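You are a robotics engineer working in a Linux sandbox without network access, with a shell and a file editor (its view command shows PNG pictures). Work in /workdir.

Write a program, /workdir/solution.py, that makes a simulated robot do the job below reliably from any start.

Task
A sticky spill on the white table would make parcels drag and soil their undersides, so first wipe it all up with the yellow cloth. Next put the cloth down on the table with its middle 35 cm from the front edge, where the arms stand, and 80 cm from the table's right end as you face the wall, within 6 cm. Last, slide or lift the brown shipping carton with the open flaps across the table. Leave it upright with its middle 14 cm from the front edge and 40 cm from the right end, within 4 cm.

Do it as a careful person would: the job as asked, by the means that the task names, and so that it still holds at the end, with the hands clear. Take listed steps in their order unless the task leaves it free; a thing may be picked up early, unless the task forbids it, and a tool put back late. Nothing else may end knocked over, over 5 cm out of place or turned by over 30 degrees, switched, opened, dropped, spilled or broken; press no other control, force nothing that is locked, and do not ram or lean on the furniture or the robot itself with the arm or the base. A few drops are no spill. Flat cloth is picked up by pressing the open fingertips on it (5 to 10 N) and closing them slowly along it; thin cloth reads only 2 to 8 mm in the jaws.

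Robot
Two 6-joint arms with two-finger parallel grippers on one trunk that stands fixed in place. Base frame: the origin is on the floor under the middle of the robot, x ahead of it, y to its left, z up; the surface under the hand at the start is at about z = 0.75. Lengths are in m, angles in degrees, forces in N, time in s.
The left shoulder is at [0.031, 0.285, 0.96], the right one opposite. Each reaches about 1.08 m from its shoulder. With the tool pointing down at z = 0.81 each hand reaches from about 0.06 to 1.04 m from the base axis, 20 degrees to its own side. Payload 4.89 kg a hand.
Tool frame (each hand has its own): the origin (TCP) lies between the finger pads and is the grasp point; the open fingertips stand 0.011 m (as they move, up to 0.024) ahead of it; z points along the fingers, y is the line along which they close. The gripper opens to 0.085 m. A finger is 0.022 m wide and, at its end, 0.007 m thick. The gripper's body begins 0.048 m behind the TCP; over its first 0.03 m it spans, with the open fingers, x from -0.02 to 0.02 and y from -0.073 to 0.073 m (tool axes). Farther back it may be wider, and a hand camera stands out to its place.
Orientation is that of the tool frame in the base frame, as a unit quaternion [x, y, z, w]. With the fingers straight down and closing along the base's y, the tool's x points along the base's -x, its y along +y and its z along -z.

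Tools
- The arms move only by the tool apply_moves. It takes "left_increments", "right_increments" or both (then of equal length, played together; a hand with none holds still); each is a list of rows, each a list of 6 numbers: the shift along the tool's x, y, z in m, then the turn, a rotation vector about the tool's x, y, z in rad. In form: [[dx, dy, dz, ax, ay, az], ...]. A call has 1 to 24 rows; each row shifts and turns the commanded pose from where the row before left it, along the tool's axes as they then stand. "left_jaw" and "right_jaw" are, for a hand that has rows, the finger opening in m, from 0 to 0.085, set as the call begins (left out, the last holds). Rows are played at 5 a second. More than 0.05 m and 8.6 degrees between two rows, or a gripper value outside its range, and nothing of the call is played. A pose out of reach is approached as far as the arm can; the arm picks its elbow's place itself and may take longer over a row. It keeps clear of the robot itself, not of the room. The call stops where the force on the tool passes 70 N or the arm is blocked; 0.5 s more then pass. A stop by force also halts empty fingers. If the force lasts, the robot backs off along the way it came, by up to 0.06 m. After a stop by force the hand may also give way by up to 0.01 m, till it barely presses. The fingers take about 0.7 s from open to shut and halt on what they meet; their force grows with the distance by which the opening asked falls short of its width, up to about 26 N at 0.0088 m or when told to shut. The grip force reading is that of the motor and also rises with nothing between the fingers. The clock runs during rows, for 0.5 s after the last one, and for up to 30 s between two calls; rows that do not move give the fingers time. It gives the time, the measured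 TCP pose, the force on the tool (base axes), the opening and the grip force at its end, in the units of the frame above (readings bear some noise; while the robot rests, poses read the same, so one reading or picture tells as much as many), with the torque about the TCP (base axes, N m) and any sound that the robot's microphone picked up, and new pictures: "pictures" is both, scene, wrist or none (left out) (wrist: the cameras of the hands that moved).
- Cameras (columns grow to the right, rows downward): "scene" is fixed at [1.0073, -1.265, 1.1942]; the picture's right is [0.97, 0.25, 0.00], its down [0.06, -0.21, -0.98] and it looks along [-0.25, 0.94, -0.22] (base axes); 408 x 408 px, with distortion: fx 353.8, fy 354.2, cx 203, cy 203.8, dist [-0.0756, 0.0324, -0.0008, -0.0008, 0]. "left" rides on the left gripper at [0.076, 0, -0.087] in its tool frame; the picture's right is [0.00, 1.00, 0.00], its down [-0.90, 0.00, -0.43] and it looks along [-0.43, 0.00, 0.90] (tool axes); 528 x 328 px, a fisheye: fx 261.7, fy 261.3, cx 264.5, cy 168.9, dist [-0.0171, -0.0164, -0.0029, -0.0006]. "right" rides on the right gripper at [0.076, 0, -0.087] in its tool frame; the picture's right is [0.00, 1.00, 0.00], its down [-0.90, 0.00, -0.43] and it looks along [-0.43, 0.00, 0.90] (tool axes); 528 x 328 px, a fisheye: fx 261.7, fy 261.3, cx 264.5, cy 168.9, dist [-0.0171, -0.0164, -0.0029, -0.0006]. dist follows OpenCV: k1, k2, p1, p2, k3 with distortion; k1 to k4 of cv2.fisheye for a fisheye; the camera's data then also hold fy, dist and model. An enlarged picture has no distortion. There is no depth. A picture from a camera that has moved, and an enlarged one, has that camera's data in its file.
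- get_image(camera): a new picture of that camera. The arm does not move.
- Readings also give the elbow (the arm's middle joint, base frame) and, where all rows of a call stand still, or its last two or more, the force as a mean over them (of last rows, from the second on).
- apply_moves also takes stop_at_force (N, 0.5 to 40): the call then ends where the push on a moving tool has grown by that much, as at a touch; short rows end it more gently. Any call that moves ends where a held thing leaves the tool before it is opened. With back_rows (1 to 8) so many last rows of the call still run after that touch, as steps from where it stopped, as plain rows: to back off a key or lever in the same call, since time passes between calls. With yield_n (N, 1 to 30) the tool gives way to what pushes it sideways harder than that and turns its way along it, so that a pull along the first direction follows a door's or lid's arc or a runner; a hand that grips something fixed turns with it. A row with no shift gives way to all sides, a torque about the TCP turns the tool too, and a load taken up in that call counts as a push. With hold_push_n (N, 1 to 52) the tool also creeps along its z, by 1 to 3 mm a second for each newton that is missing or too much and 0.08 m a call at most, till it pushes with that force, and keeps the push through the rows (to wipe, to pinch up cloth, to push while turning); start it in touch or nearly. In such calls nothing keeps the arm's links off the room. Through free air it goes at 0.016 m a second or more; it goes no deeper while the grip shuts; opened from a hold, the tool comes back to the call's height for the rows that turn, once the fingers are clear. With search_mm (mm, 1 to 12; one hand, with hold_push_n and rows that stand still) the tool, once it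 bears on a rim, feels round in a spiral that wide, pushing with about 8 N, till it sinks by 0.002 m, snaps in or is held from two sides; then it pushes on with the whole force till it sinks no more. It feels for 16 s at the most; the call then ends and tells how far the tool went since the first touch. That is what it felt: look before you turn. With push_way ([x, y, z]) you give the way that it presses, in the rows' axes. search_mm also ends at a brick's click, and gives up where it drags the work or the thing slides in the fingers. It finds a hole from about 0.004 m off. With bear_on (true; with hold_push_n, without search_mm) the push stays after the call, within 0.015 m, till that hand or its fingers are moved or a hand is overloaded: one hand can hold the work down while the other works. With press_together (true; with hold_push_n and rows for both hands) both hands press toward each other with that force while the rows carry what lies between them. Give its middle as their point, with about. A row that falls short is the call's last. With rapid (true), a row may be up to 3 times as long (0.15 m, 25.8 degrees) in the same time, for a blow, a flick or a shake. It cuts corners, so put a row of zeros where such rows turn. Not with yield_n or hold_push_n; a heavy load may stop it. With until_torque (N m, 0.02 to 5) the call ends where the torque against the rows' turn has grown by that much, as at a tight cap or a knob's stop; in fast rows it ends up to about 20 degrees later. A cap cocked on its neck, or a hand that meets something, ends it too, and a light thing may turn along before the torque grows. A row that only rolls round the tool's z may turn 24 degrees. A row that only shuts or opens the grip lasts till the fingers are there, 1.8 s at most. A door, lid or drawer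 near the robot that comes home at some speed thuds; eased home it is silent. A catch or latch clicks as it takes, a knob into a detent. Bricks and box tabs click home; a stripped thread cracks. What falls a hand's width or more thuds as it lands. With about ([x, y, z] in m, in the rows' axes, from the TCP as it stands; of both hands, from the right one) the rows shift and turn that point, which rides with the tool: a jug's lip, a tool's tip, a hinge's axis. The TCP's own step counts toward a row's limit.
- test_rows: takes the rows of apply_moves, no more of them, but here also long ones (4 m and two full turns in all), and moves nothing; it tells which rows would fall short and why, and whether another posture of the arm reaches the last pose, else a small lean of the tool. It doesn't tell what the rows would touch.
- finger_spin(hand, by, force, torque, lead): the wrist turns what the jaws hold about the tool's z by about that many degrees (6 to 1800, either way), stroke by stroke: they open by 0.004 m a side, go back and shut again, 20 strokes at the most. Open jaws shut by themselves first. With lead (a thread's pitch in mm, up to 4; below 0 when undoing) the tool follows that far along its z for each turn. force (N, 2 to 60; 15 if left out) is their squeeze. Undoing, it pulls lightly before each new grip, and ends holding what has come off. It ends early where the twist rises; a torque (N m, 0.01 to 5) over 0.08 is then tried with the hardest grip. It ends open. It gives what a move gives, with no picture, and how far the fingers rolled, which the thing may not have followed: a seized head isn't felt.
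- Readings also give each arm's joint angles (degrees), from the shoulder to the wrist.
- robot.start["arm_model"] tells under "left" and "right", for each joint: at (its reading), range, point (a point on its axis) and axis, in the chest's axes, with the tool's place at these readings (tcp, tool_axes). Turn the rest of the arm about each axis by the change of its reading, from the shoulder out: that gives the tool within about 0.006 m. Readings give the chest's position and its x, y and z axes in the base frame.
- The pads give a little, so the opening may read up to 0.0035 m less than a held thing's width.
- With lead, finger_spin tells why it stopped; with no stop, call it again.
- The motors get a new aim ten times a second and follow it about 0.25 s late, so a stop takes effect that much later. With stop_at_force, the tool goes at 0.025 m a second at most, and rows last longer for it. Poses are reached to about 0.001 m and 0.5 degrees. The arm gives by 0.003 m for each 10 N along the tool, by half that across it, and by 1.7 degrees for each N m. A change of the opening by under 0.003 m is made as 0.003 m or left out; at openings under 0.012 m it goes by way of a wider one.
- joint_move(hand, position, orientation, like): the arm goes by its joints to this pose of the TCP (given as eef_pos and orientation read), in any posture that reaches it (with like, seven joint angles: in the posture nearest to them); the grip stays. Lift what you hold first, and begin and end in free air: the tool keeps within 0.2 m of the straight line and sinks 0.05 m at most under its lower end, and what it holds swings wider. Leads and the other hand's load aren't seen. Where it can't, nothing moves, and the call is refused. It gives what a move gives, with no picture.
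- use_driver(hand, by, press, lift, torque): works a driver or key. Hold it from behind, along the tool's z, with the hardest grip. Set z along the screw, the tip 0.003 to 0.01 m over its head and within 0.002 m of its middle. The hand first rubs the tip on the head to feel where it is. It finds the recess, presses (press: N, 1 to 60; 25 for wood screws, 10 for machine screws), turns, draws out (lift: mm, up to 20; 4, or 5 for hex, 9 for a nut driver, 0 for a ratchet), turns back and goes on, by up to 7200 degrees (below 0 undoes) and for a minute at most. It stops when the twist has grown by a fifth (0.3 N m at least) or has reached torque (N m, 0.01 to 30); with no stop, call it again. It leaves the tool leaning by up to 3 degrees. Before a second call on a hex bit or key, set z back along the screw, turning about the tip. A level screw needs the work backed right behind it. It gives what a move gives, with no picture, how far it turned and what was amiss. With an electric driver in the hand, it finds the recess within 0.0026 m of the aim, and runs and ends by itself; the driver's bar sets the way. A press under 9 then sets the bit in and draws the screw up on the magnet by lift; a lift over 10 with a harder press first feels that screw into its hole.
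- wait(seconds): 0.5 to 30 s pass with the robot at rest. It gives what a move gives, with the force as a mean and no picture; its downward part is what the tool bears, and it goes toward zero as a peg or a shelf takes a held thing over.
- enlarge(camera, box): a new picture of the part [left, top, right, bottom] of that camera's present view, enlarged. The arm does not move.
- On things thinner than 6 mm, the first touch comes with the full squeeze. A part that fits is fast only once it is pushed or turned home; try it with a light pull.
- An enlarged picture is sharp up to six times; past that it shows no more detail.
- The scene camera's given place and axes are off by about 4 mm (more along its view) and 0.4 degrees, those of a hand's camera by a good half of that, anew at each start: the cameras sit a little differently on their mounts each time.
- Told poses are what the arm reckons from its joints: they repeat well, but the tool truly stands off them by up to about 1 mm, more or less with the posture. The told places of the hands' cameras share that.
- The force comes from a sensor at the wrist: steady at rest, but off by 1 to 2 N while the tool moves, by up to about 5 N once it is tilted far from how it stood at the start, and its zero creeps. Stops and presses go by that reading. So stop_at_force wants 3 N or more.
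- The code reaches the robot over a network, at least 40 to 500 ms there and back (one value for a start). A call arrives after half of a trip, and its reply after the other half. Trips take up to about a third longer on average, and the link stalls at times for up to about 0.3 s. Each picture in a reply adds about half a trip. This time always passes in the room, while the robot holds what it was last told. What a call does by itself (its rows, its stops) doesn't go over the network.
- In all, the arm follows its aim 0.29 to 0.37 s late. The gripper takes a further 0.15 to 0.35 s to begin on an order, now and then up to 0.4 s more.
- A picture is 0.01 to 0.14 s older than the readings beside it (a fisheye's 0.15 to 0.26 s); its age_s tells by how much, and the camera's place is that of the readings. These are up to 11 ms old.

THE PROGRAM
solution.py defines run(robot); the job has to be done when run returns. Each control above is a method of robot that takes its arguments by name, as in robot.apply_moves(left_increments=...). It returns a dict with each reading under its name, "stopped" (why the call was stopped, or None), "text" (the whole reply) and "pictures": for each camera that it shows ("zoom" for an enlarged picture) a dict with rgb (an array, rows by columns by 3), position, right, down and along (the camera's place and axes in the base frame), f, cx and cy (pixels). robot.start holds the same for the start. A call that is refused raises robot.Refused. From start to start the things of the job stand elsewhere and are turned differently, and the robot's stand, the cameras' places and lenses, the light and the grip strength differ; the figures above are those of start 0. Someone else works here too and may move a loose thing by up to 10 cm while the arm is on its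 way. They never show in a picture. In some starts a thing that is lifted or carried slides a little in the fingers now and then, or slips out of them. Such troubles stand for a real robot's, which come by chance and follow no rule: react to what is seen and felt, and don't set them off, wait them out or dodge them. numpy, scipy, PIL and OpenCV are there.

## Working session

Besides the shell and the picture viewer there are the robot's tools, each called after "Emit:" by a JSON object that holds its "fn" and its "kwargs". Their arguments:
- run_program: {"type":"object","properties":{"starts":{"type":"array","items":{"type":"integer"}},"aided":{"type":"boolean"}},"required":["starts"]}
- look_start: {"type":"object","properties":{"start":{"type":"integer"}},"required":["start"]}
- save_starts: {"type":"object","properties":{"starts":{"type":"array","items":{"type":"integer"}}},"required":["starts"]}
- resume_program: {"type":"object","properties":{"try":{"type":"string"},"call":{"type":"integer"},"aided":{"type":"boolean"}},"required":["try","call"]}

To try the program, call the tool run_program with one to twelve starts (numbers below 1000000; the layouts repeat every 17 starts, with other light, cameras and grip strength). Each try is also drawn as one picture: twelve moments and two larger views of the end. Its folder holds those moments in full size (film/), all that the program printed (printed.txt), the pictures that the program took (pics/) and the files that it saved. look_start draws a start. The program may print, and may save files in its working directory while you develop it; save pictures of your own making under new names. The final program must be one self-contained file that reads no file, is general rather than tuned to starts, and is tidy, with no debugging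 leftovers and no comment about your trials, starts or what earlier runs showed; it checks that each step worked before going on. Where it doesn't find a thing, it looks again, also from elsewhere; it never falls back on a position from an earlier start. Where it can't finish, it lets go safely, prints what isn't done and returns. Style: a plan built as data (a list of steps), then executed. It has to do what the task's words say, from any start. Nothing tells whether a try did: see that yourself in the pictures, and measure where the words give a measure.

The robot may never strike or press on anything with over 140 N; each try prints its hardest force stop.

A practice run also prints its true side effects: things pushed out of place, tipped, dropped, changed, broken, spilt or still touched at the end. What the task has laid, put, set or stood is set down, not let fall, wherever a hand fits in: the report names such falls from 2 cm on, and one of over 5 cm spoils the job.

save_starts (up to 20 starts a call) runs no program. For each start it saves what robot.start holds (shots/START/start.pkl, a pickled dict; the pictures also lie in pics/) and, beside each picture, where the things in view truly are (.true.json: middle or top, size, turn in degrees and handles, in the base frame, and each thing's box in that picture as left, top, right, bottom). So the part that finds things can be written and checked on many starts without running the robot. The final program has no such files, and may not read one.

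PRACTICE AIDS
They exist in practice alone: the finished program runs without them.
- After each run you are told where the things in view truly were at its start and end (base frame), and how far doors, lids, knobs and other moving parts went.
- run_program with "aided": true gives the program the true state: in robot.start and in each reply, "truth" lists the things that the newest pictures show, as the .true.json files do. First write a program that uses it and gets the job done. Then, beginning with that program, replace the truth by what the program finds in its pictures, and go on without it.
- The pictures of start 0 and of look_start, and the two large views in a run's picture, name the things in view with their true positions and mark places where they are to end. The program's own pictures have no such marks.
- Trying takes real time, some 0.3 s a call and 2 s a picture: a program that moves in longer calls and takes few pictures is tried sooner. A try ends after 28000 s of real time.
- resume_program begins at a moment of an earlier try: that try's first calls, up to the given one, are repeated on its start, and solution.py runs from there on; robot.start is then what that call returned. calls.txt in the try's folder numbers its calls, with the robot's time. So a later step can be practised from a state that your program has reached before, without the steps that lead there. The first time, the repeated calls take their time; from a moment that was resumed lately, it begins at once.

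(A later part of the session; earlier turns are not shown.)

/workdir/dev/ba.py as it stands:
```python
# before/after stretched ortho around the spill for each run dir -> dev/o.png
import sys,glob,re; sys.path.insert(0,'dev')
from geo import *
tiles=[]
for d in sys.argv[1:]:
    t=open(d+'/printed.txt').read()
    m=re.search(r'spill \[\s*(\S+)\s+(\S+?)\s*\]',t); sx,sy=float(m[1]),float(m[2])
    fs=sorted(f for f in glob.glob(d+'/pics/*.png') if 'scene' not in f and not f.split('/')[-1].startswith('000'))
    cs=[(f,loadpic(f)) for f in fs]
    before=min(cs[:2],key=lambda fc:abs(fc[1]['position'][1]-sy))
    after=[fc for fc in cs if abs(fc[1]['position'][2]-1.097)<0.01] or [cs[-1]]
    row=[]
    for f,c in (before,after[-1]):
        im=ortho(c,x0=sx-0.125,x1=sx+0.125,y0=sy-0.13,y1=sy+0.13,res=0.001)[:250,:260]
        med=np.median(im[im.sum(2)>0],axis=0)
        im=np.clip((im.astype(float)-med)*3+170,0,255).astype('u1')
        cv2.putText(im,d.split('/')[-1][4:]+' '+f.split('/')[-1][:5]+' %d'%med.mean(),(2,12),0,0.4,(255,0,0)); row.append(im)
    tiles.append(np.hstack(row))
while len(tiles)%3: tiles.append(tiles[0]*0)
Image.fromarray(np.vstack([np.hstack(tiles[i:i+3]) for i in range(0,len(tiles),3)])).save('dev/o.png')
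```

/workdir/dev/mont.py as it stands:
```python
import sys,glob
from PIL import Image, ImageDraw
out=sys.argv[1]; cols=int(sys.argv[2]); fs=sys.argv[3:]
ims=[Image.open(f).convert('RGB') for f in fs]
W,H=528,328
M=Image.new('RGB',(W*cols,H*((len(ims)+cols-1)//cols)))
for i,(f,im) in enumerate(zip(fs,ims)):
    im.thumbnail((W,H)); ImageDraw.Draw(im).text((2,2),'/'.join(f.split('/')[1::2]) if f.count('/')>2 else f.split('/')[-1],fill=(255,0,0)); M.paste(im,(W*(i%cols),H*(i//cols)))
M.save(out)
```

Emit:
{"fn": "run_program", "kwargs": {"starts": [60010,60011,60012,60013,60014,60015,60016,60017,60018]}}

```text
start 60010: the program ran to its end; ended at 239 s after 94 calls; force stops 0; side effects: none; picture: runs/017_start60010/film.png
truly, at the start (base frame, m): polishing cloth middle [0.553, -0.253, 0.751], its own corners [[0.475, -0.179, 0.751], [0.481, -0.326, 0.753], [0.628, -0.324, 0.753], [0.622, -0.177, 0.751]], 100% lying open; white table top top [0.93, 0.27, 0.75], turned -90.0 degrees; mailing carton middle [0.587, 0.227, 0.781], turned -9.0 degrees; table front strip top [0.525, 0.05, 0.75], turned -90.0 degrees; mailing carton back flap middle [0.597, 0.29, 0.848], turned to 4.0 degrees (shut -90.0, open 60.0); mailing carton front flap middle [0.577, 0.162, 0.848], turned to 6.0 degrees (shut -90.0, open 60.0); mailing carton left flap middle [0.502, 0.24, 0.843], turned to 7.0 degrees (shut -90.0, open 60.0); mailing carton right flap middle [0.671, 0.214, 0.843], turned to 5.0 degrees (shut -90.0, open 60.0); postal scale tare button middle [0.694, -0.335, 0.769], slid to -0.0 (shut 0.0, open 0.002); tiny string bell middle [0.813, 0.304, 0.761], turned to 0.1 degrees (shut 0.0, open 360.0); pen middle [0.715, -0.425, 0.755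], turned -30.0 degrees; tiny chain bell middle [0.825, 0.167, 0.756], turned to 0.0 degrees (shut 0.0, open 360.0); postal scale middle [0.78, -0.28, 0.759], turned -90.0 degrees; packing card middle [0.73, -0.56, 0.75], turned -93.0 degrees; small chain bell middle [0.876, 0.069, 0.756], turned to -0.2 degrees (shut 0.0, open 360.0); brass turtle middle [0.783, 0.511, 0.757], turned -50.0 degrees
truly, at the end (base frame, m): polishing cloth middle [0.738, 0.065, 0.757], its own corners [[0.698, 0.109, 0.751], [0.684, 0.035, 0.751], [0.787, 0.032, 0.751], [0.776, 0.093, 0.751]], 37% lying open; white table top top [0.93, 0.27, 0.75], turned -90.0 degrees; mailing carton middle [0.527, -0.338, 0.781], turned -10.0 degrees; table front strip top [0.525, 0.05, 0.75], turned -90.0 degrees; mailing carton front flap middle [0.516, -0.399, 0.848], turned to 0.1 degrees (shut -90.0, open 60.0); mailing carton left flap middle [0.442, -0.323, 0.843], turned to 7.0 degrees (shut -90.0, open 60.0); mailing carton right flap middle [0.61, -0.353, 0.843], turned to 5.0 degrees (shut -90.0, open 60.0); mailing carton back flap middle [0.538, -0.275, 0.848], turned to 4.0 degrees (shut -90.0, open 60.0)
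truly, parts that move: mailing carton back flap turns from -90 (shut) to 60 (open) degrees: 4 at the start, 4 to 4 on the way, 4 at the end; mailing carton front flap turns from -90 (shut) to 60 (open) degrees: 6 at the start, -0.3 to 6 on the way, 0.1 at the end; mailing carton left flap turns from -90 (shut) to 60 (open) degrees: 7 at the start, 7 to 7 on the way, 7 at the end; mailing carton right flap turns from -90 (shut) to 60 (open) degrees: 5 at the start, 5 to 5 on the way, 5 at the end; postal scale tare button slides from 0 (shut) to 2 (open) mm: -0 at the start, -0 to -0 on the way, -0 at the end; tiny string bell turns from 0 (shut) to 360 (open) degrees: 0.1 at the start, 0.1 to 0.1 on the way, 0.1 at the end; tiny chain bell turns from 0 (shut) to 360 (open) degrees: 0 at the start, 0 to 0 on the way, 0 at the end; small chain bell turns from 0 (shut) to 360 (open) degrees: -0.2 at the start, -0.2 to -0.2 on the way, -0.2 at the end
table corner [ 0.387 -0.737], cloth [ 0.555 -0.252], spill [ 0.572 -0.049], carton [ 0.583  0.237 -8.   ]
find the things: done
pick up the cloth: done
stains left: 0.0 cm2
wipe up the spill: done
cloth at [0.347 0.803] from the front edge and right end
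put the cloth down: done
stains left: 0.0 cm2
see that the table is clean: done
carton at [0.197 0.963] from the front edge and right end
carton at [0.141 0.402] from the front edge and right end
slide the carton: done
cloth at [0.347 0.804] from the front edge and right end
see that the cloth is still in place: done
clear the hands: done
The job is done.

start 60011: the program ran to its end; ended at 244 s after 96 calls; force stops 0; side effects: none; picture: runs/017_start60011/film.png
truly, at the start (base frame, m): polishing cloth middle [0.603, -0.253, 0.751], its own corners [[0.525, -0.179, 0.751], [0.531, -0.326, 0.753], [0.678, -0.324, 0.753], [0.672, -0.177, 0.751]], 100% lying open; white table top top [0.98, 0.27, 0.75], turned -90.0 degrees; mailing carton middle [0.586, 0.41, 0.781], turned 145.0 degrees; table front strip top [0.575, 0.05, 0.75], turned -90.0 degrees; mailing carton back flap middle [0.549, 0.357, 0.848], turned to 4.0 degrees (shut -90.0, open 60.0); mailing carton left flap middle [0.656, 0.36, 0.843], turned to 7.0 degrees (shut -90.0, open 60.0); mailing carton front flap middle [0.624, 0.463, 0.848], turned to 6.0 degrees (shut -90.0, open 60.0); mailing carton right flap middle [0.517, 0.459, 0.843], turned to 5.0 degrees (shut -90.0, open 60.0); postal scale tare button middle [0.744, -0.335, 0.769], slid to -0.0 (shut 0.0, open 0.002); postal scale middle [0.83, -0.28, 0.759], turned -90.0 degrees; tiny string bell middle [0.863, 0.304, 0.761], turned to 0.1 degrees (shut 0.0, open 360.0); tiny chain bell middle [0.875, 0.167, 0.756], turned to 0.0 degrees (shut 0.0, open 360.0); pen middle [0.765, -0.425, 0.755], turned -30.0 degrees
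truly, at the end (base frame, m): polishing cloth middle [0.788, 0.074, 0.757], its own corners [[0.74, 0.114, 0.751], [0.747, 0.038, 0.751], [0.845, 0.045, 0.751], [0.831, 0.1, 0.752]], 36% lying open; white table top top [0.98, 0.27, 0.75], turned -90.0 degrees; mailing carton middle [0.578, -0.336, 0.781], turned 145.0 degrees; table front strip top [0.575, 0.05, 0.75], turned -90.0 degrees; mailing carton back flap middle [0.541, -0.388, 0.848], turned to 4.0 degrees (shut -90.0, open 60.0); mailing carton right flap middle [0.511, -0.289, 0.843], turned to 0.2 degrees (shut -90.0, open 60.0); mailing carton left flap middle [0.648, -0.385, 0.843], turned to 7.0 degrees (shut -90.0, open 60.0)
truly, parts that move: mailing carton back flap turns from -90 (shut) to 60 (open) degrees: 4 at the start, 4 to 4 on the way, 4 at the end; mailing carton left flap turns from -90 (shut) to 60 (open) degrees: 7 at the start, 7 to 7 on the way, 7 at the end; mailing carton front flap turns from -90 (shut) to 60 (open) degrees: 6 at the start, 6 to 6 on the way, 6 at the end; mailing carton right flap turns from -90 (shut) to 60 (open) degrees: 5 at the start, 0.2 to 5 on the way, 0.2 at the end; postal scale tare button slides from 0 (shut) to 2 (open) mm: -0 at the start, -0 to -0 on the way, -0 at the end; tiny string bell turns from 0 (shut) to 360 (open) degrees: 0.1 at the start, 0.1 to 0.1 on the way, 0.1 at the end; tiny chain bell turns from 0 (shut) to 360 (open) degrees: 0 at the start, 0 to 0 on the way, 0 at the end; medium chain bell turns from 0 (shut) to 360 (open) degrees: -1.3 at the start, -1.3 to -1.3 on the way, -1.3 at the end
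table corner [ 0.437 -0.73 ], cloth [ 0.6   -0.253], spill [ 0.618 -0.053], carton [  0.588   0.412 146.   ]
find the things: done
pick up the cloth: done
stains left: 0.0 cm2
wipe up the spill: done
cloth at [0.347 0.808] from the front edge and right end
put the cloth down: done
stains left: 0.0 cm2
see that the table is clean: done
carton at [0.148 1.143] from the front edge and right end
carton at [0.146 0.393] from the front edge and right end
slide the carton: done
cloth at [0.348 0.808] from the front edge and right end
see that the cloth is still in place: done
clear the hands: done
The job is done.

start 60012: the program ran to its end; ended at 238 s after 93 calls; force stops 0; side effects: none; picture: runs/017_start60012/film.png
truly, at the start (base frame, m): polishing cloth middle [0.603, -0.153, 0.751], its own corners [[0.525, -0.079, 0.751], [0.531, -0.226, 0.753], [0.678, -0.224, 0.753], [0.672, -0.077, 0.751]], 100% lying open; white table top top [0.98, 0.37, 0.75], turned -90.0 degrees; mailing carton middle [0.646, 0.237, 0.781], turned -54.0 degrees; table front strip top [0.575, 0.15, 0.75], turned -90.0 degrees; mailing carton front flap middle [0.593, 0.199, 0.848], turned to 6.0 degrees (shut -90.0, open 60.0); mailing carton left flap middle [0.596, 0.307, 0.843], turned to 7.0 degrees (shut -90.0, open 60.0); mailing carton right flap middle [0.695, 0.168, 0.843], turned to 5.0 degrees (shut -90.0, open 60.0); mailing carton back flap middle [0.698, 0.274, 0.848], turned to 4.0 degrees (shut -90.0, open 60.0); postal scale tare button middle [0.744, -0.235, 0.769], slid to -0.0 (shut 0.0, open 0.002); pen middle [0.765, -0.325, 0.755], turned -30.0 degrees; packing card middle [0.78, -0.46, 0.75], turned -93.0 degrees; postal scale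 middle [0.83, -0.18, 0.759], turned -90.0 degrees; tiny chain bell middle [0.875, 0.267, 0.756], turned to 0.0 degrees (shut 0.0, open 360.0); fragile stamp middle [0.8, -0.575, 0.786], turned -82.0 degrees; tiny string bell middle [0.863, 0.404, 0.761], turned to 0.1 degrees (shut 0.0, open 360.0); small chain bell middle [0.926, 0.169, 0.756], turned to -0.2 degrees (shut 0.0, open 360.0)
truly, at the end (base frame, m): polishing cloth middle [0.787, 0.135, 0.758], its own corners [[0.728, 0.099, 0.751], [0.817, 0.104, 0.759], [0.818, 0.198, 0.753], [0.745, 0.166, 0.751]], 49% lying open; white table top top [0.98, 0.37, 0.75], turned -90.0 degrees; mailing carton middle [0.582, -0.235, 0.781], turned -55.0 degrees; table front strip top [0.575, 0.15, 0.75], turned -90.0 degrees; mailing carton front flap middle [0.529, -0.272, 0.848], turned to 6.0 degrees (shut -90.0, open 60.0)
truly, parts that move: mailing carton front flap turns from -90 (shut) to 60 (open) degrees: 6 at the start, 6 to 6 on the way, 6 at the end; mailing carton left flap turns from -90 (shut) to 60 (open) degrees: 7 at the start, 0.2 to 7 on the way, 0.3 at the end; mailing carton right flap turns from -90 (shut) to 60 (open) degrees: 5 at the start, 5 to 5 on the way, 5 at the end; mailing carton back flap turns from -90 (shut) to 60 (open) degrees: 4 at the start, 4 to 4 on the way, 4 at the end; postal scale tare button slides from 0 (shut) to 2 (open) mm: -0 at the start, -0 to -0 on the way, -0 at the end; tiny chain bell turns from 0 (shut) to 360 (open) degrees: 0 at the start, 0 to 0 on the way, 0 at the end; tiny string bell turns from 0 (shut) to 360 (open) degrees: 0.1 at the start, 0.1 to 0.1 on the way, 0.1 at the end; small chain bell turns from 0 (shut) to 360 (open) degrees: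 -0.2 at the start, -0.2 to -0.2 on the way, -0.2 at the end
table corner [ 0.438 -0.638], cloth [ 0.604 -0.154], spill [0.621 0.043], carton [  0.644   0.239 127.5  ]
find the things: done
pick up the cloth: done
stains left: 0.0 cm2
wipe up the spill: done
cloth at [0.348 0.764] from the front edge and right end
put the cloth down: done
stains left: 0.0 cm2
see that the table is clean: done
carton at [0.206 0.87 ] from the front edge and right end
carton at [0.149 0.395] from the front edge and right end
slide the carton: done
cloth at [0.349 0.765] from the front edge and right end
see that the cloth is still in place: done
clear the hands: done
The job is done.

start 60013: the program ran to its end; ended at 231 s after 94 calls; force stops 0; side effects: none; picture: runs/017_start60013/film.png
truly, at the start (base frame, m): polishing cloth middle [0.653, -0.252, 0.751], its own corners [[0.575, -0.179, 0.751], [0.581, -0.326, 0.753], [0.728, -0.324, 0.753], [0.722, -0.176, 0.751]], 100% lying open; white table top top [1.03, 0.27, 0.75], turned -90.0 degrees; mailing carton middle [0.587, 0.187, 0.781], turned 70.0 degrees; table front strip top [0.625, 0.05, 0.75], turned -90.0 degrees; mailing carton front flap middle [0.648, 0.165, 0.848], turned to 6.0 degrees (shut -90.0, open 60.0); mailing carton right flap middle [0.615, 0.267, 0.843], turned to 5.0 degrees (shut -90.0, open 60.0); mailing carton left flap middle [0.558, 0.106, 0.843], turned to 7.0 degrees (shut -90.0, open 60.0); mailing carton back flap middle [0.527, 0.208, 0.848], turned to 4.0 degrees (shut -90.0, open 60.0); postal scale tare button middle [0.794, -0.335, 0.769], slid to -0.0 (shut 0.0, open 0.002); pen middle [0.815, -0.425, 0.755], turned -30.0 degrees; postal scale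 middle [0.88, -0.28, 0.759], turned -90.0 degrees; packing card middle [0.83, -0.56, 0.75], turned -93.0 degrees; tiny chain bell middle [0.925, 0.167, 0.756], turned to 0.0 degrees (shut 0.0, open 360.0); tiny string bell middle [0.913, 0.305, 0.761], turned to 0.1 degrees (shut 0.0, open 360.0); small chain bell middle [0.976, 0.069, 0.756], turned to -0.2 degrees (shut 0.0, open 360.0); fragile stamp middle [0.85, -0.675, 0.786], turned -82.0 degrees
truly, at the end (base frame, m): polishing cloth middle [0.841, 0.067, 0.758], its own corners [[0.79, 0.115, 0.751], [0.804, 0.039, 0.751], [0.855, 0.044, 0.754], [0.897, 0.055, 0.751]], 35% lying open; white table top top [1.03, 0.27, 0.75], turned -90.0 degrees; mailing carton middle [0.623, -0.331, 0.781], turned 69.0 degrees; table front strip top [0.625, 0.05, 0.75], turned -90.0 degrees; mailing carton left flap middle [0.594, -0.407, 0.844], turned to -0.2 degrees (shut -90.0, open 60.0); mailing carton back flap middle [0.563, -0.308, 0.848], turned to 4.0 degrees (shut -90.0, open 60.0)
truly, parts that move: mailing carton front flap turns from -90 (shut) to 60 (open) degrees: 6 at the start, 6 to 6 on the way, 6 at the end; mailing carton right flap turns from -90 (shut) to 60 (open) degrees: 5 at the start, 5 to 5 on the way, 5 at the end; mailing carton left flap turns from -90 (shut) to 60 (open) degrees: 7 at the start, -0.2 to 7 on the way, -0.2 at the end; mailing carton back flap turns from -90 (shut) to 60 (open) degrees: 4 at the start, 4 to 4 on the way, 4 at the end; postal scale tare button slides from 0 (shut) to 2 (open) mm: -0 at the start, -0 to -0 on the way, -0 at the end; tiny chain bell turns from 0 (shut) to 360 (open) degrees: 0 at the start, 0 to 0 on the way, 0 at the end; tiny string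 bell turns from 0 (shut) to 360 (open) degrees: 0.1 at the start, 0.1 to 0.1 on the way, 0.1 at the end; small chain bell turns from 0 (shut) to 360 (open) degrees: -0.2 at the start, -0.2 to -0.2 on the way, -0.2 at the end
table corner [ 0.484 -0.732], cloth [ 0.651 -0.254], spill [ 0.669 -0.054], carton [ 0.585  0.185 71.   ]
find the things: done
pick up the cloth: done
stains left: 0.0 cm2
wipe up the spill: done
cloth at [0.348 0.801] from the front edge and right end
put the cloth down: done
stains left: 0.0 cm2
see that the table is clean: done
carton at [0.097 0.915] from the front edge and right end
carton at [0.139 0.405] from the front edge and right end
slide the carton: done
cloth at [0.348 0.801] from the front edge and right end
see that the cloth is still in place: done
clear the hands: done
The job is done.

start 60014: the program ran to its end; ended at 246 s after 94 calls; force stops 0; side effects: none; picture: runs/017_start60014/film.png
truly, at the start (base frame, m): polishing cloth middle [0.603, -0.203, 0.751], its own corners [[0.525, -0.129, 0.751], [0.531, -0.276, 0.753], [0.678, -0.274, 0.753], [0.672, -0.127, 0.751]], 100% lying open; white table top top [0.98, 0.32, 0.75], turned -90.0 degrees; mailing carton middle [0.531, 0.22, 0.781], turned -44.0 degrees; table front strip top [0.575, 0.1, 0.75], turned -90.0 degrees; mailing carton right flap middle [0.592, 0.161, 0.843], turned to 5.0 degrees (shut -90.0, open 60.0); mailing carton back flap middle [0.576, 0.266, 0.848], turned to 4.0 degrees (shut -90.0, open 60.0); mailing carton front flap middle [0.485, 0.173, 0.848], turned to 6.0 degrees (shut -90.0, open 60.0); mailing carton left flap middle [0.47, 0.28, 0.843], turned to 7.0 degrees (shut -90.0, open 60.0); tiny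 chain bell middle [0.875, 0.217, 0.756], turned to 0.0 degrees (shut 0.0, open 360.0); postal scale tare button middle [0.744, -0.285, 0.769], slid to -0.0 (shut 0.0, open 0.002); tiny string bell middle [0.863, 0.354, 0.761], turned to 0.1 degrees (shut 0.0, open 360.0); pen middle [0.765, -0.375, 0.755], turned -30.0 degrees; small chain bell middle [0.926, 0.119, 0.756], turned to -0.2 degrees (shut 0.0, open 360.0); postal scale middle [0.83, -0.23, 0.759], turned -90.0 degrees; mini cow bell clip jaw middle [1.004, 0.201, 0.793], turned to -0.0 degrees (shut 0.0, open 32.0)
truly, at the end (base frame, m): polishing cloth middle [0.788, 0.129, 0.758], its own corners [[0.727, 0.115, 0.753], [0.748, 0.1, 0.751], [0.857, 0.129, 0.751], [0.786, 0.158, 0.751]], 36% lying open; white table top top [0.98, 0.32, 0.75], turned -90.0 degrees; mailing carton middle [0.578, -0.28, 0.781], turned -46.0 degrees; table front strip top [0.575, 0.1, 0.75], turned -90.0 degrees; mailing carton front flap middle [0.533, -0.323, 0.848], turned to 0.3 degrees (shut -90.0, open 60.0); mailing carton right flap middle [0.637, -0.34, 0.843], turned to 5.0 degrees (shut -90.0, open 60.0)
truly, parts that move: mailing carton right flap turns from -90 (shut) to 60 (open) degrees: 5 at the start, 5 to 5 on the way, 5 at the end; mailing carton back flap turns from -90 (shut) to 60 (open) degrees: 4 at the start, 4 to 4.1 on the way, 4.1 at the end; mailing carton front flap turns from -90 (shut) to 60 (open) degrees: 6 at the start, 0.3 to 6 on the way, 0.3 at the end; mailing carton left flap turns from -90 (shut) to 60 (open) degrees: 7 at the start, 7 to 7 on the way, 7 at the end; tiny chain bell turns from 0 (shut) to 360 (open) degrees: 0 at the start, 0 to 0 on the way, 0 at the end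; postal scale tare button slides from 0 (shut) to 2 (open) mm: -0 at the start, -0 to -0 on the way, -0 at the end; tiny string bell turns from 0 (shut) to 360 (open) degrees: 0.1 at the start, 0.1 to 0.1 on the way, 0.1 at the end; small chain bell turns from 0 (shut) to 360 (open) degrees: -0.2 at the start, -0.2 to -0.2 on the way, -0.2 at the end
table corner [ 0.434 -0.679], cloth [ 0.599 -0.201], spill [ 0.623 -0.006], carton [  0.53   0.22 135.  ]
find the things: done
pick up the cloth: done
stains left: 0.0 cm2
wipe up the spill: done
cloth at [0.349 0.812] from the front edge and right end
put the cloth down: done
stains left: 0.0 cm2
see that the table is clean: done
carton at [0.091 0.9  ] from the front edge and right end
carton at [0.142 0.406] from the front edge and right end
slide the carton: done
cloth at [0.349 0.812] from the front edge and right end
see that the cloth is still in place: done
clear the hands: done
The job is done.

start 60015: the program ran to its end; ended at 257 s after 93 calls; force stops 0; side effects: none; picture: runs/017_start60015/film.png
truly, at the start (base frame, m): polishing cloth middle [0.553, -0.153, 0.751], its own corners [[0.475, -0.079, 0.751], [0.481, -0.226, 0.753], [0.628, -0.224, 0.753], [0.622, -0.077, 0.751]], 100% lying open; white table top top [0.93, 0.37, 0.75], turned -90.0 degrees; mailing carton middle [0.473, 0.268, 0.781], turned 97.0 degrees; table front strip top [0.525, 0.15, 0.75], turned -90.0 degrees; mailing carton front flap middle [0.538, 0.276, 0.848], turned to 6.0 degrees (shut -90.0, open 60.0); mailing carton left flap middle [0.484, 0.183, 0.843], turned to 7.0 degrees (shut -90.0, open 60.0); mailing carton back flap middle [0.409, 0.26, 0.848], turned to 4.0 degrees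 (shut -90.0, open 60.0); mailing carton right flap middle [0.462, 0.352, 0.843], turned to 5.0 degrees (shut -90.0, open 60.0); postal scale tare button middle [0.694, -0.235, 0.769], slid to -0.0 (shut 0.0, open 0.002); pen middle [0.715, -0.325, 0.755], turned -30.0 degrees; tiny chain bell middle [0.825, 0.267, 0.756], turned to 0.0 degrees (shut 0.0, open 360.0); postal scale middle [0.78, -0.18, 0.759], turned -90.0 degrees; tiny string bell middle [0.813, 0.404, 0.761], turned to 0.1 degrees (shut 0.0, open 360.0)
truly, at the end (base frame, m): polishing cloth middle [0.742, 0.166, 0.757], its own corners [[0.746, 0.213, 0.751], [0.699, 0.138, 0.751], [0.801, 0.136, 0.751], [0.787, 0.181, 0.752]], 46% lying open; white table top top [0.93, 0.37, 0.75], turned -90.0 degrees; mailing carton middle [0.528, -0.237, 0.781], turned 98.0 degrees; table front strip top [0.525, 0.15, 0.75], turned -90.0 degrees; mailing carton left flap middle [0.54, -0.322, 0.843], turned to 7.1 degrees (shut -90.0, open 60.0); mailing carton back flap middle [0.465, -0.246, 0.848], turned to 4.0 degrees (shut -90.0, open 60.0)
truly, parts that move: mailing carton front flap turns from -90 (shut) to 60 (open) degrees: 6 at the start, 6 to 6 on the way, 6 at the end; mailing carton left flap turns from -90 (shut) to 60 (open) degrees: 7 at the start, 7 to 7.1 on the way, 7.1 at the end; mailing carton back flap turns from -90 (shut) to 60 (open) degrees: 4 at the start, 4 to 4 on the way, 4 at the end; mailing carton right flap turns from -90 (shut) to 60 (open) degrees: 5 at the start, -0.1 to 5 on the way, -0.1 at the end; postal scale tare button slides from 0 (shut) to 2 (open) mm: -0 at the start, -0 to -0 on the way, -0 at the end; tiny chain bell turns from 0 (shut) to 360 (open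) degrees: 0 at the start, 0 to 0 on the way, 0 at the end; tiny string bell turns from 0 (shut) to 360 (open) degrees: 0.1 at the start, 0.1 to 0.1 on the way, 0.1 at the end; medium chain bell turns from 0 (shut) to 360 (open) degrees: -1.3 at the start, -1.3 to -1.3 on the way, -1.3 at the end
table corner [ 0.392 -0.635], cloth [ 0.556 -0.153], spill [0.574 0.048], carton [ 0.475  0.269 97.   ]
find the things: done
pick up the cloth: done
stains left: 0.0 cm2
wipe up the spill: done
cloth at [0.355 0.802] from the front edge and right end
put the cloth down: done
stains left: 0.0 cm2
see that the table is clean: done
carton at [0.085 0.902] from the front edge and right end
carton at [0.142 0.394] from the front edge and right end
slide the carton: done
cloth at [0.355 0.802] from the front edge and right end
see that the cloth is still in place: done
clear the hands: done
The job is done.

start 60016: the program ran to its end; ended at 247 s after 95 calls; force stops 0; side effects: none; picture: runs/017_start60016/film.png
truly, at the start (base frame, m): polishing cloth middle [0.603, -0.252, 0.751], its own corners [[0.525, -0.179, 0.751], [0.531, -0.326, 0.753], [0.678, -0.324, 0.753], [0.672, -0.176, 0.751]], 100% lying open; white table top top [0.98, 0.27, 0.75], turned -90.0 degrees; mailing carton middle [0.668, 0.187, 0.781], turned 82.0 degrees; table front strip top [0.575, 0.05, 0.75], turned -90.0 degrees; mailing carton back flap middle [0.604, 0.196, 0.848], turned to 4.0 degrees (shut -90.0, open 60.0); mailing carton left flap middle [0.656, 0.102, 0.843], turned to 7.0 degrees (shut -90.0, open 60.0); mailing carton right flap middle [0.68, 0.271, 0.843], turned to 5.0 degrees (shut -90.0, open 60.0); mailing carton front flap middle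 [0.733, 0.178, 0.848], turned to 6.0 degrees (shut -90.0, open 60.0); postal scale tare button middle [0.744, -0.335, 0.769], slid to -0.0 (shut 0.0, open 0.002); pen middle [0.765, -0.425, 0.755], turned -30.0 degrees; tiny chain bell middle [0.875, 0.167, 0.756], turned to 0.0 degrees (shut 0.0, open 360.0); postal scale middle [0.83, -0.28, 0.759], turned -90.0 degrees; tiny string bell middle [0.863, 0.305, 0.761], turned to 0.1 degrees (shut 0.0, open 360.0)
truly, at the end (base frame, m): polishing cloth middle [0.809, 0.076, 0.758], its own corners [[0.866, 0.041, 0.751], [0.846, 0.123, 0.751], [0.77, 0.072, 0.751], [0.795, 0.022, 0.751]], 42% lying open; white table top top [0.98, 0.27, 0.75], turned -90.0 degrees; mailing carton middle [0.584, -0.328, 0.781], turned 82.0 degrees; table front strip top [0.575, 0.05, 0.75], turned -90.0 degrees; mailing carton left flap middle [0.573, -0.409, 0.844], turned to 0.1 degrees (shut -90.0, open 60.0); mailing carton back flap middle [0.52, -0.319, 0.848], turned to 4.1 degrees (shut -90.0, open 60.0)
truly, parts that move: mailing carton back flap turns from -90 (shut) to 60 (open) degrees: 4 at the start, 4 to 4.1 on the way, 4.1 at the end; mailing carton left flap turns from -90 (shut) to 60 (open) degrees: 7 at the start, -0.3 to 7 on the way, 0.1 at the end; mailing carton right flap turns from -90 (shut) to 60 (open) degrees: 5 at the start, 5 to 5.3 on the way, 5.3 at the end; mailing carton front flap turns from -90 (shut) to 60 (open) degrees: 6 at the start, 6 to 6 on the way, 6 at the end; postal scale tare button slides from 0 (shut) to 2 (open) mm: -0 at the start, -0 to -0 on the way, -0 at the end; tiny chain bell turns from 0 (shut) to 360 (open) degrees: 0 at the start, 0 to 0 on the way, 0 at the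 end; tiny string bell turns from 0 (shut) to 360 (open) degrees: 0.1 at the start, 0.1 to 0.1 on the way, 0.1 at the end; medium chain bell turns from 0 (shut) to 360 (open) degrees: -1.3 at the start, -1.3 to -1.3 on the way, -1.3 at the end
table corner [ 0.44 -0.73], cloth [ 0.604 -0.255], spill [ 0.62  -0.055], carton [ 0.661  0.172 78.   ]
find the things: done
pick up the cloth: done
stains left: 0.0 cm2
wipe up the spill: done
cloth at [0.368 0.803] from the front edge and right end
put the cloth down: done
stains left: 0.0 cm2
see that the table is clean: done
carton at [0.23  0.912] from the front edge and right end
carton at [0.148 0.409] from the front edge and right end
slide the carton: done
cloth at [0.368 0.803] from the front edge and right end
see that the cloth is still in place: done
clear the hands: done
The job is done.

start 60017: the program ran to its end; ended at 272 s after 113 calls; force stops 0; side effects: none; picture: runs/017_start60017/film.png
truly, at the start (base frame, m): polishing cloth middle [0.603, -0.203, 0.751], its own corners [[0.525, -0.129, 0.751], [0.531, -0.276, 0.753], [0.678, -0.274, 0.753], [0.672, -0.127, 0.751]], 100% lying open; white table top top [0.98, 0.32, 0.75], turned -90.0 degrees; mailing carton middle [0.565, 0.518, 0.781], turned 175.0 degrees; table front strip top [0.575, 0.1, 0.75], turned -90.0 degrees; mailing carton back flap middle [0.56, 0.454, 0.848], turned to 4.0 degrees (shut -90.0, open 60.0); mailing carton left flap middle [0.651, 0.511, 0.843], turned to 7.0 degrees (shut -90.0, open 60.0); postal scale tare button middle [0.744, -0.285, 0.769], slid to -0.0 (shut 0.0, open 0.002); mailing carton right flap middle [0.481, 0.525, 0.843], turned to 5.0 degrees (shut -90.0, open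 60.0); mailing carton front flap middle [0.571, 0.583, 0.848], turned to 6.0 degrees (shut -90.0, open 60.0); tiny string bell middle [0.863, 0.354, 0.761], turned to 0.1 degrees (shut 0.0, open 360.0); tiny chain bell middle [0.875, 0.217, 0.756], turned to 0.0 degrees (shut 0.0, open 360.0); postal scale middle [0.83, -0.23, 0.759], turned -90.0 degrees; pen middle [0.765, -0.375, 0.755], turned -30.0 degrees; small chain bell middle [0.926, 0.119, 0.756], turned to -0.2 degrees (shut 0.0, open 360.0); brass turtle middle [0.833, 0.561, 0.757], turned -50.0 degrees
truly, at the end (base frame, m): polishing cloth middle [0.788, 0.12, 0.757], its own corners [[0.764, 0.169, 0.751], [0.735, 0.098, 0.751], [0.813, 0.101, 0.751], [0.832, 0.156, 0.751]], 39% lying open; white table top top [0.98, 0.32, 0.75], turned -90.0 degrees; mailing carton middle [0.58, -0.284, 0.781], turned 175.0 degrees; table front strip top [0.575, 0.1, 0.75], turned -90.0 degrees; mailing carton back flap middle [0.575, -0.348, 0.848], turned to 4.0 degrees (shut -90.0, open 60.0); mailing carton right flap middle [0.498, -0.277, 0.843], turned to 0.2 degrees (shut -90.0, open 60.0)
truly, parts that move: mailing carton back flap turns from -90 (shut) to 60 (open) degrees: 4 at the start, 4 to 4 on the way, 4 at the end; mailing carton left flap turns from -90 (shut) to 60 (open) degrees: 7 at the start, 7 to 7.5 on the way, 7.5 at the end; postal scale tare button slides from 0 (shut) to 2 (open) mm: -0 at the start, -0 to -0 on the way, -0 at the end; mailing carton right flap turns from -90 (shut) to 60 (open) degrees: 5 at the start, -3.7 to 5 on the way, 0.2 at the end; mailing carton front flap turns from -90 (shut) to 60 (open) degrees: 6 at the start, 6 to 6 on the way, 6 at the end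; tiny string bell turns from 0 (shut) to 360 (open) degrees: 0.1 at the start, 0.1 to 0.1 on the way, 0.1 at the end; tiny chain bell turns from 0 (shut) to 360 (open) degrees: 0 at the start, 0 to 0 on the way, 0 at the end; small chain bell turns from 0 (shut) to 360 (open) degrees: -0.2 at the start, -0.2 to -0.2 on the way, -0.2 at the end
table corner [ 0.44 -0.68], cloth [ 0.603 -0.203], spill [ 0.62  -0.004], carton [  0.565   0.521 174.5  ]
find the things: done
pick up the cloth: done
stains left: 0.0 cm2
wipe up the spill: done
cloth at [0.349 0.799] from the front edge and right end
put the cloth down: done
stains left: 0.0 cm2
see that the table is clean: done
carton at [0.126 1.198] from the front edge and right end
carton at [0.153 0.43 ] from the front edge and right end
slide the carton: the check failed
carton at [0.154 0.43 ] from the front edge and right end
carton at [0.15  0.399] from the front edge and right end
slide the carton: done
cloth at [0.349 0.799] from the front edge and right end
see that the cloth is still in place: done
clear the hands: done
The job is done.

start 60018: the program ran to its end; ended at 230 s after 93 calls; force stops 0; side effects: none; picture: runs/017_start60018/film.png
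truly, at the start (base frame, m): polishing cloth middle [0.653, -0.153, 0.751], its own corners [[0.575, -0.079, 0.751], [0.581, -0.226, 0.753], [0.728, -0.224, 0.753], [0.722, -0.077, 0.751]], 100% lying open; white table top top [1.03, 0.37, 0.75], turned -90.0 degrees; mailing carton middle [0.598, 0.226, 0.781], turned 114.0 degrees; table front strip top [0.625, 0.15, 0.75], turned -90.0 degrees; mailing carton back flap middle [0.539, 0.2, 0.848], turned to 4.0 degrees (shut -90.0, open 60.0); mailing carton right flap middle [0.564, 0.303, 0.843], turned to 5.0 degrees (shut -90.0, open 60.0); mailing carton left flap middle [0.633, 0.147, 0.843], turned to 7.0 degrees (shut -90.0, open 60.0); mailing carton front flap middle [0.658, 0.252, 0.848], turned to 6.0 degrees (shut -90.0, open 60.0); postal scale tare button middle [0.794, -0.235, 0.769], slid to -0.0 (shut 0.0, open 0.002); pen middle [0.815, -0.325, 0.755], turned -30.0 degrees; postal scale middle [0.88, -0.18, 0.759], turned -90.0 degrees
truly, at the end (base frame, m): polishing cloth middle [0.84, 0.164, 0.758], its own corners [[0.809, 0.209, 0.751], [0.8, 0.14, 0.751], [0.899, 0.135, 0.751], [0.87, 0.198, 0.752]], 41% lying open; white table top top [1.03, 0.37, 0.75], turned -90.0 degrees; mailing carton middle [0.626, -0.233, 0.781], turned 113.0 degrees; table front strip top [0.625, 0.15, 0.75], turned -90.0 degrees
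truly, parts that move: mailing carton back flap turns from -90 (shut) to 60 (open) degrees: 4 at the start, 4 to 4 on the way, 4 at the end; mailing carton right flap turns from -90 (shut) to 60 (open) degrees: 5 at the start, -0.2 to 5 on the way, -0.2 at the end; mailing carton left flap turns from -90 (shut) to 60 (open) degrees: 7 at the start, 7 to 7 on the way, 7 at the end; mailing carton front flap turns from -90 (shut) to 60 (open) degrees: 6 at the start, 6 to 6 on the way, 6 at the end; postal scale tare button slides from 0 (shut) to 2 (open) mm: -0 at the start, -0 to -0 on the way, -0 at the end; tiny chain bell turns from 0 (shut) to 360 (open) degrees: 0 at the start, 0 to 0 on the way, 0 at the end; medium chain bell clapper turns from -25 (shut) to 25 (open) degrees: 0 at the start, 0 to 0 on the way, 0 at the end; medium chain bell turns from 0 (shut) to 360 (open) degrees: -1.3 at the start, -1.3 to -1.3 on the way, -1.3 at the end
table corner [ 0.489 -0.629], cloth [ 0.654 -0.148], spill [0.672 0.051], carton [  0.598   0.233 111.   ]
find the things: done
pick up the cloth: done
stains left: 0.0 cm2
wipe up the spill: done
cloth at [0.355 0.797] from the front edge and right end
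put the cloth down: done
stains left: 0.0 cm2
see that the table is clean: done
carton at [0.109 0.86 ] from the front edge and right end
carton at [0.138 0.397] from the front edge and right end
slide the carton: done
cloth at [0.355 0.797] from the front edge and right end
see that the cloth is still in place: done
clear the hands: done
The job is done.
```

```bash
cd /workdir; python dev/ba.py runs/017_*; ls runs/017_start60017/pics/*.png | tail -10; python dev/mont.py dev/m.png 3 $(ls runs/017_start60017/pics/*.png | tail -8 | head -6)
```

```text
runs/017_start60017/pics/090_right.png
runs/017_start60017/pics/093_right.png
runs/017_start60017/pics/096_left.png
runs/017_start60017/pics/099_left.png
runs/017_start60017/pics/119_right.png
runs/017_start60017/pics/121_right.png
runs/017_start60017/pics/123_right.png
runs/017_start60017/pics/125_right.png
runs/017_start60017/pics/139_right.png
runs/017_start60017/pics/142_left.png
```

View /workdir/dev/o.png

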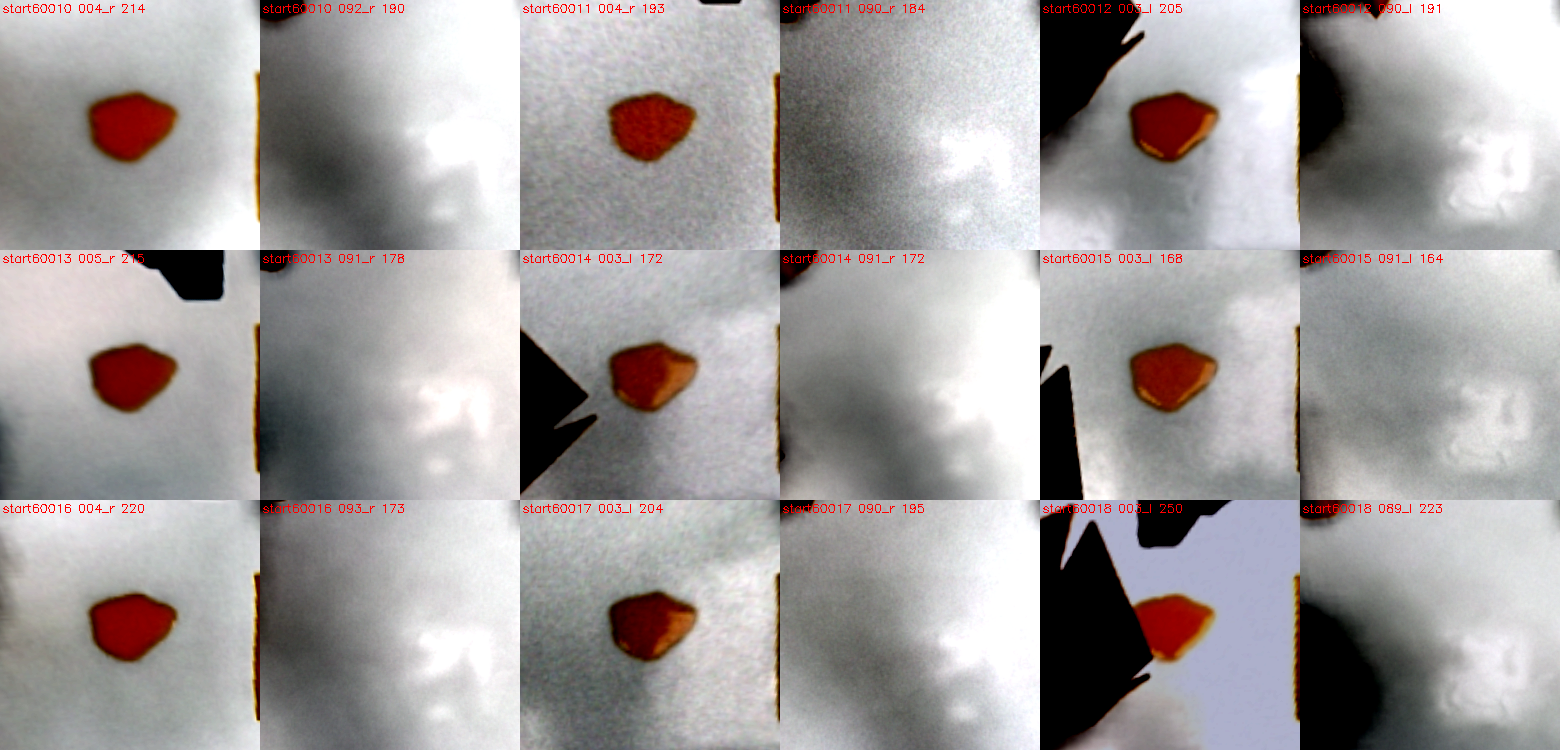

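View /workdir/dev/m.png

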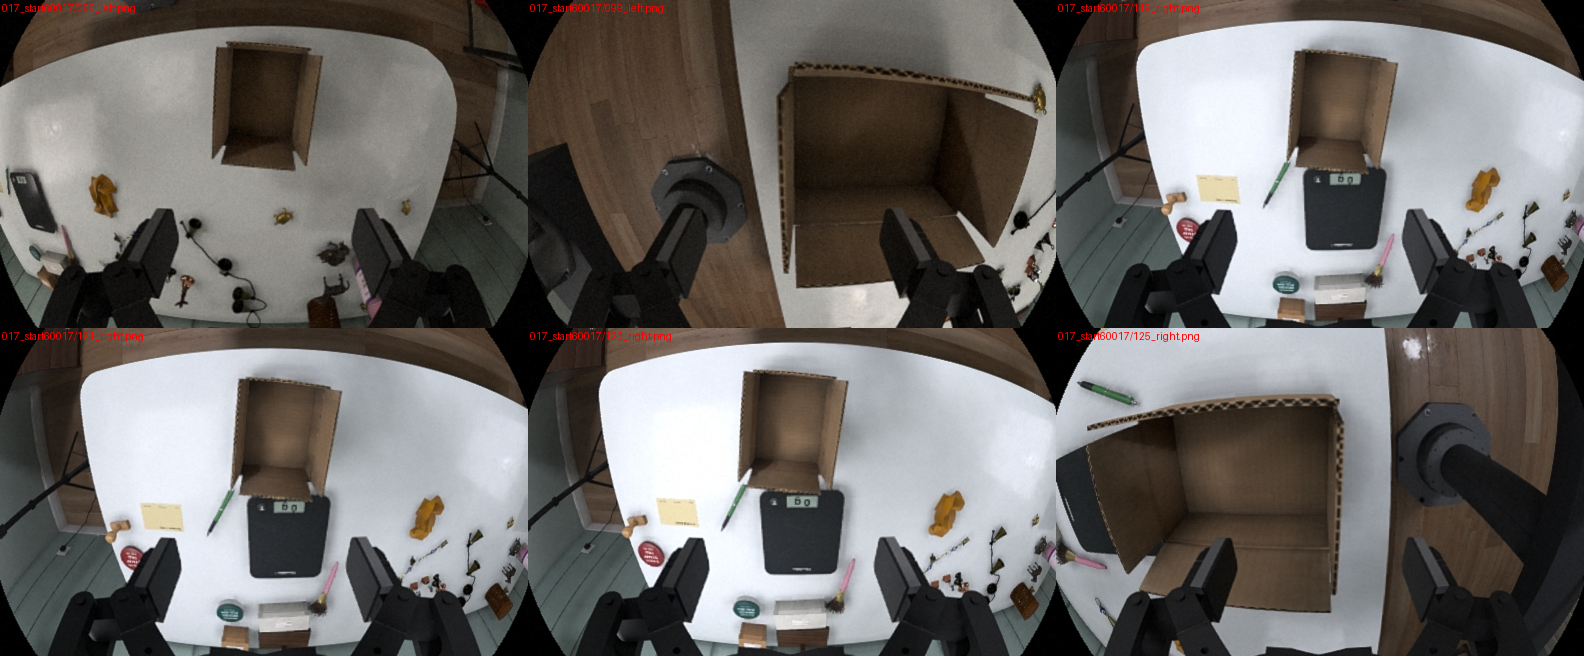

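```bash
cd /workdir && cmp solution.py dev/main_final.py && echo same && wc -l solution.py && ls runs | tail -12
```

```text
same
905 solution.py
014_start6
016_start11
016_start15
017_start60010
017_start60011
017_start60012
017_start60013
017_start60014
017_start60015
017_start60016
017_start60017
017_start60018
```

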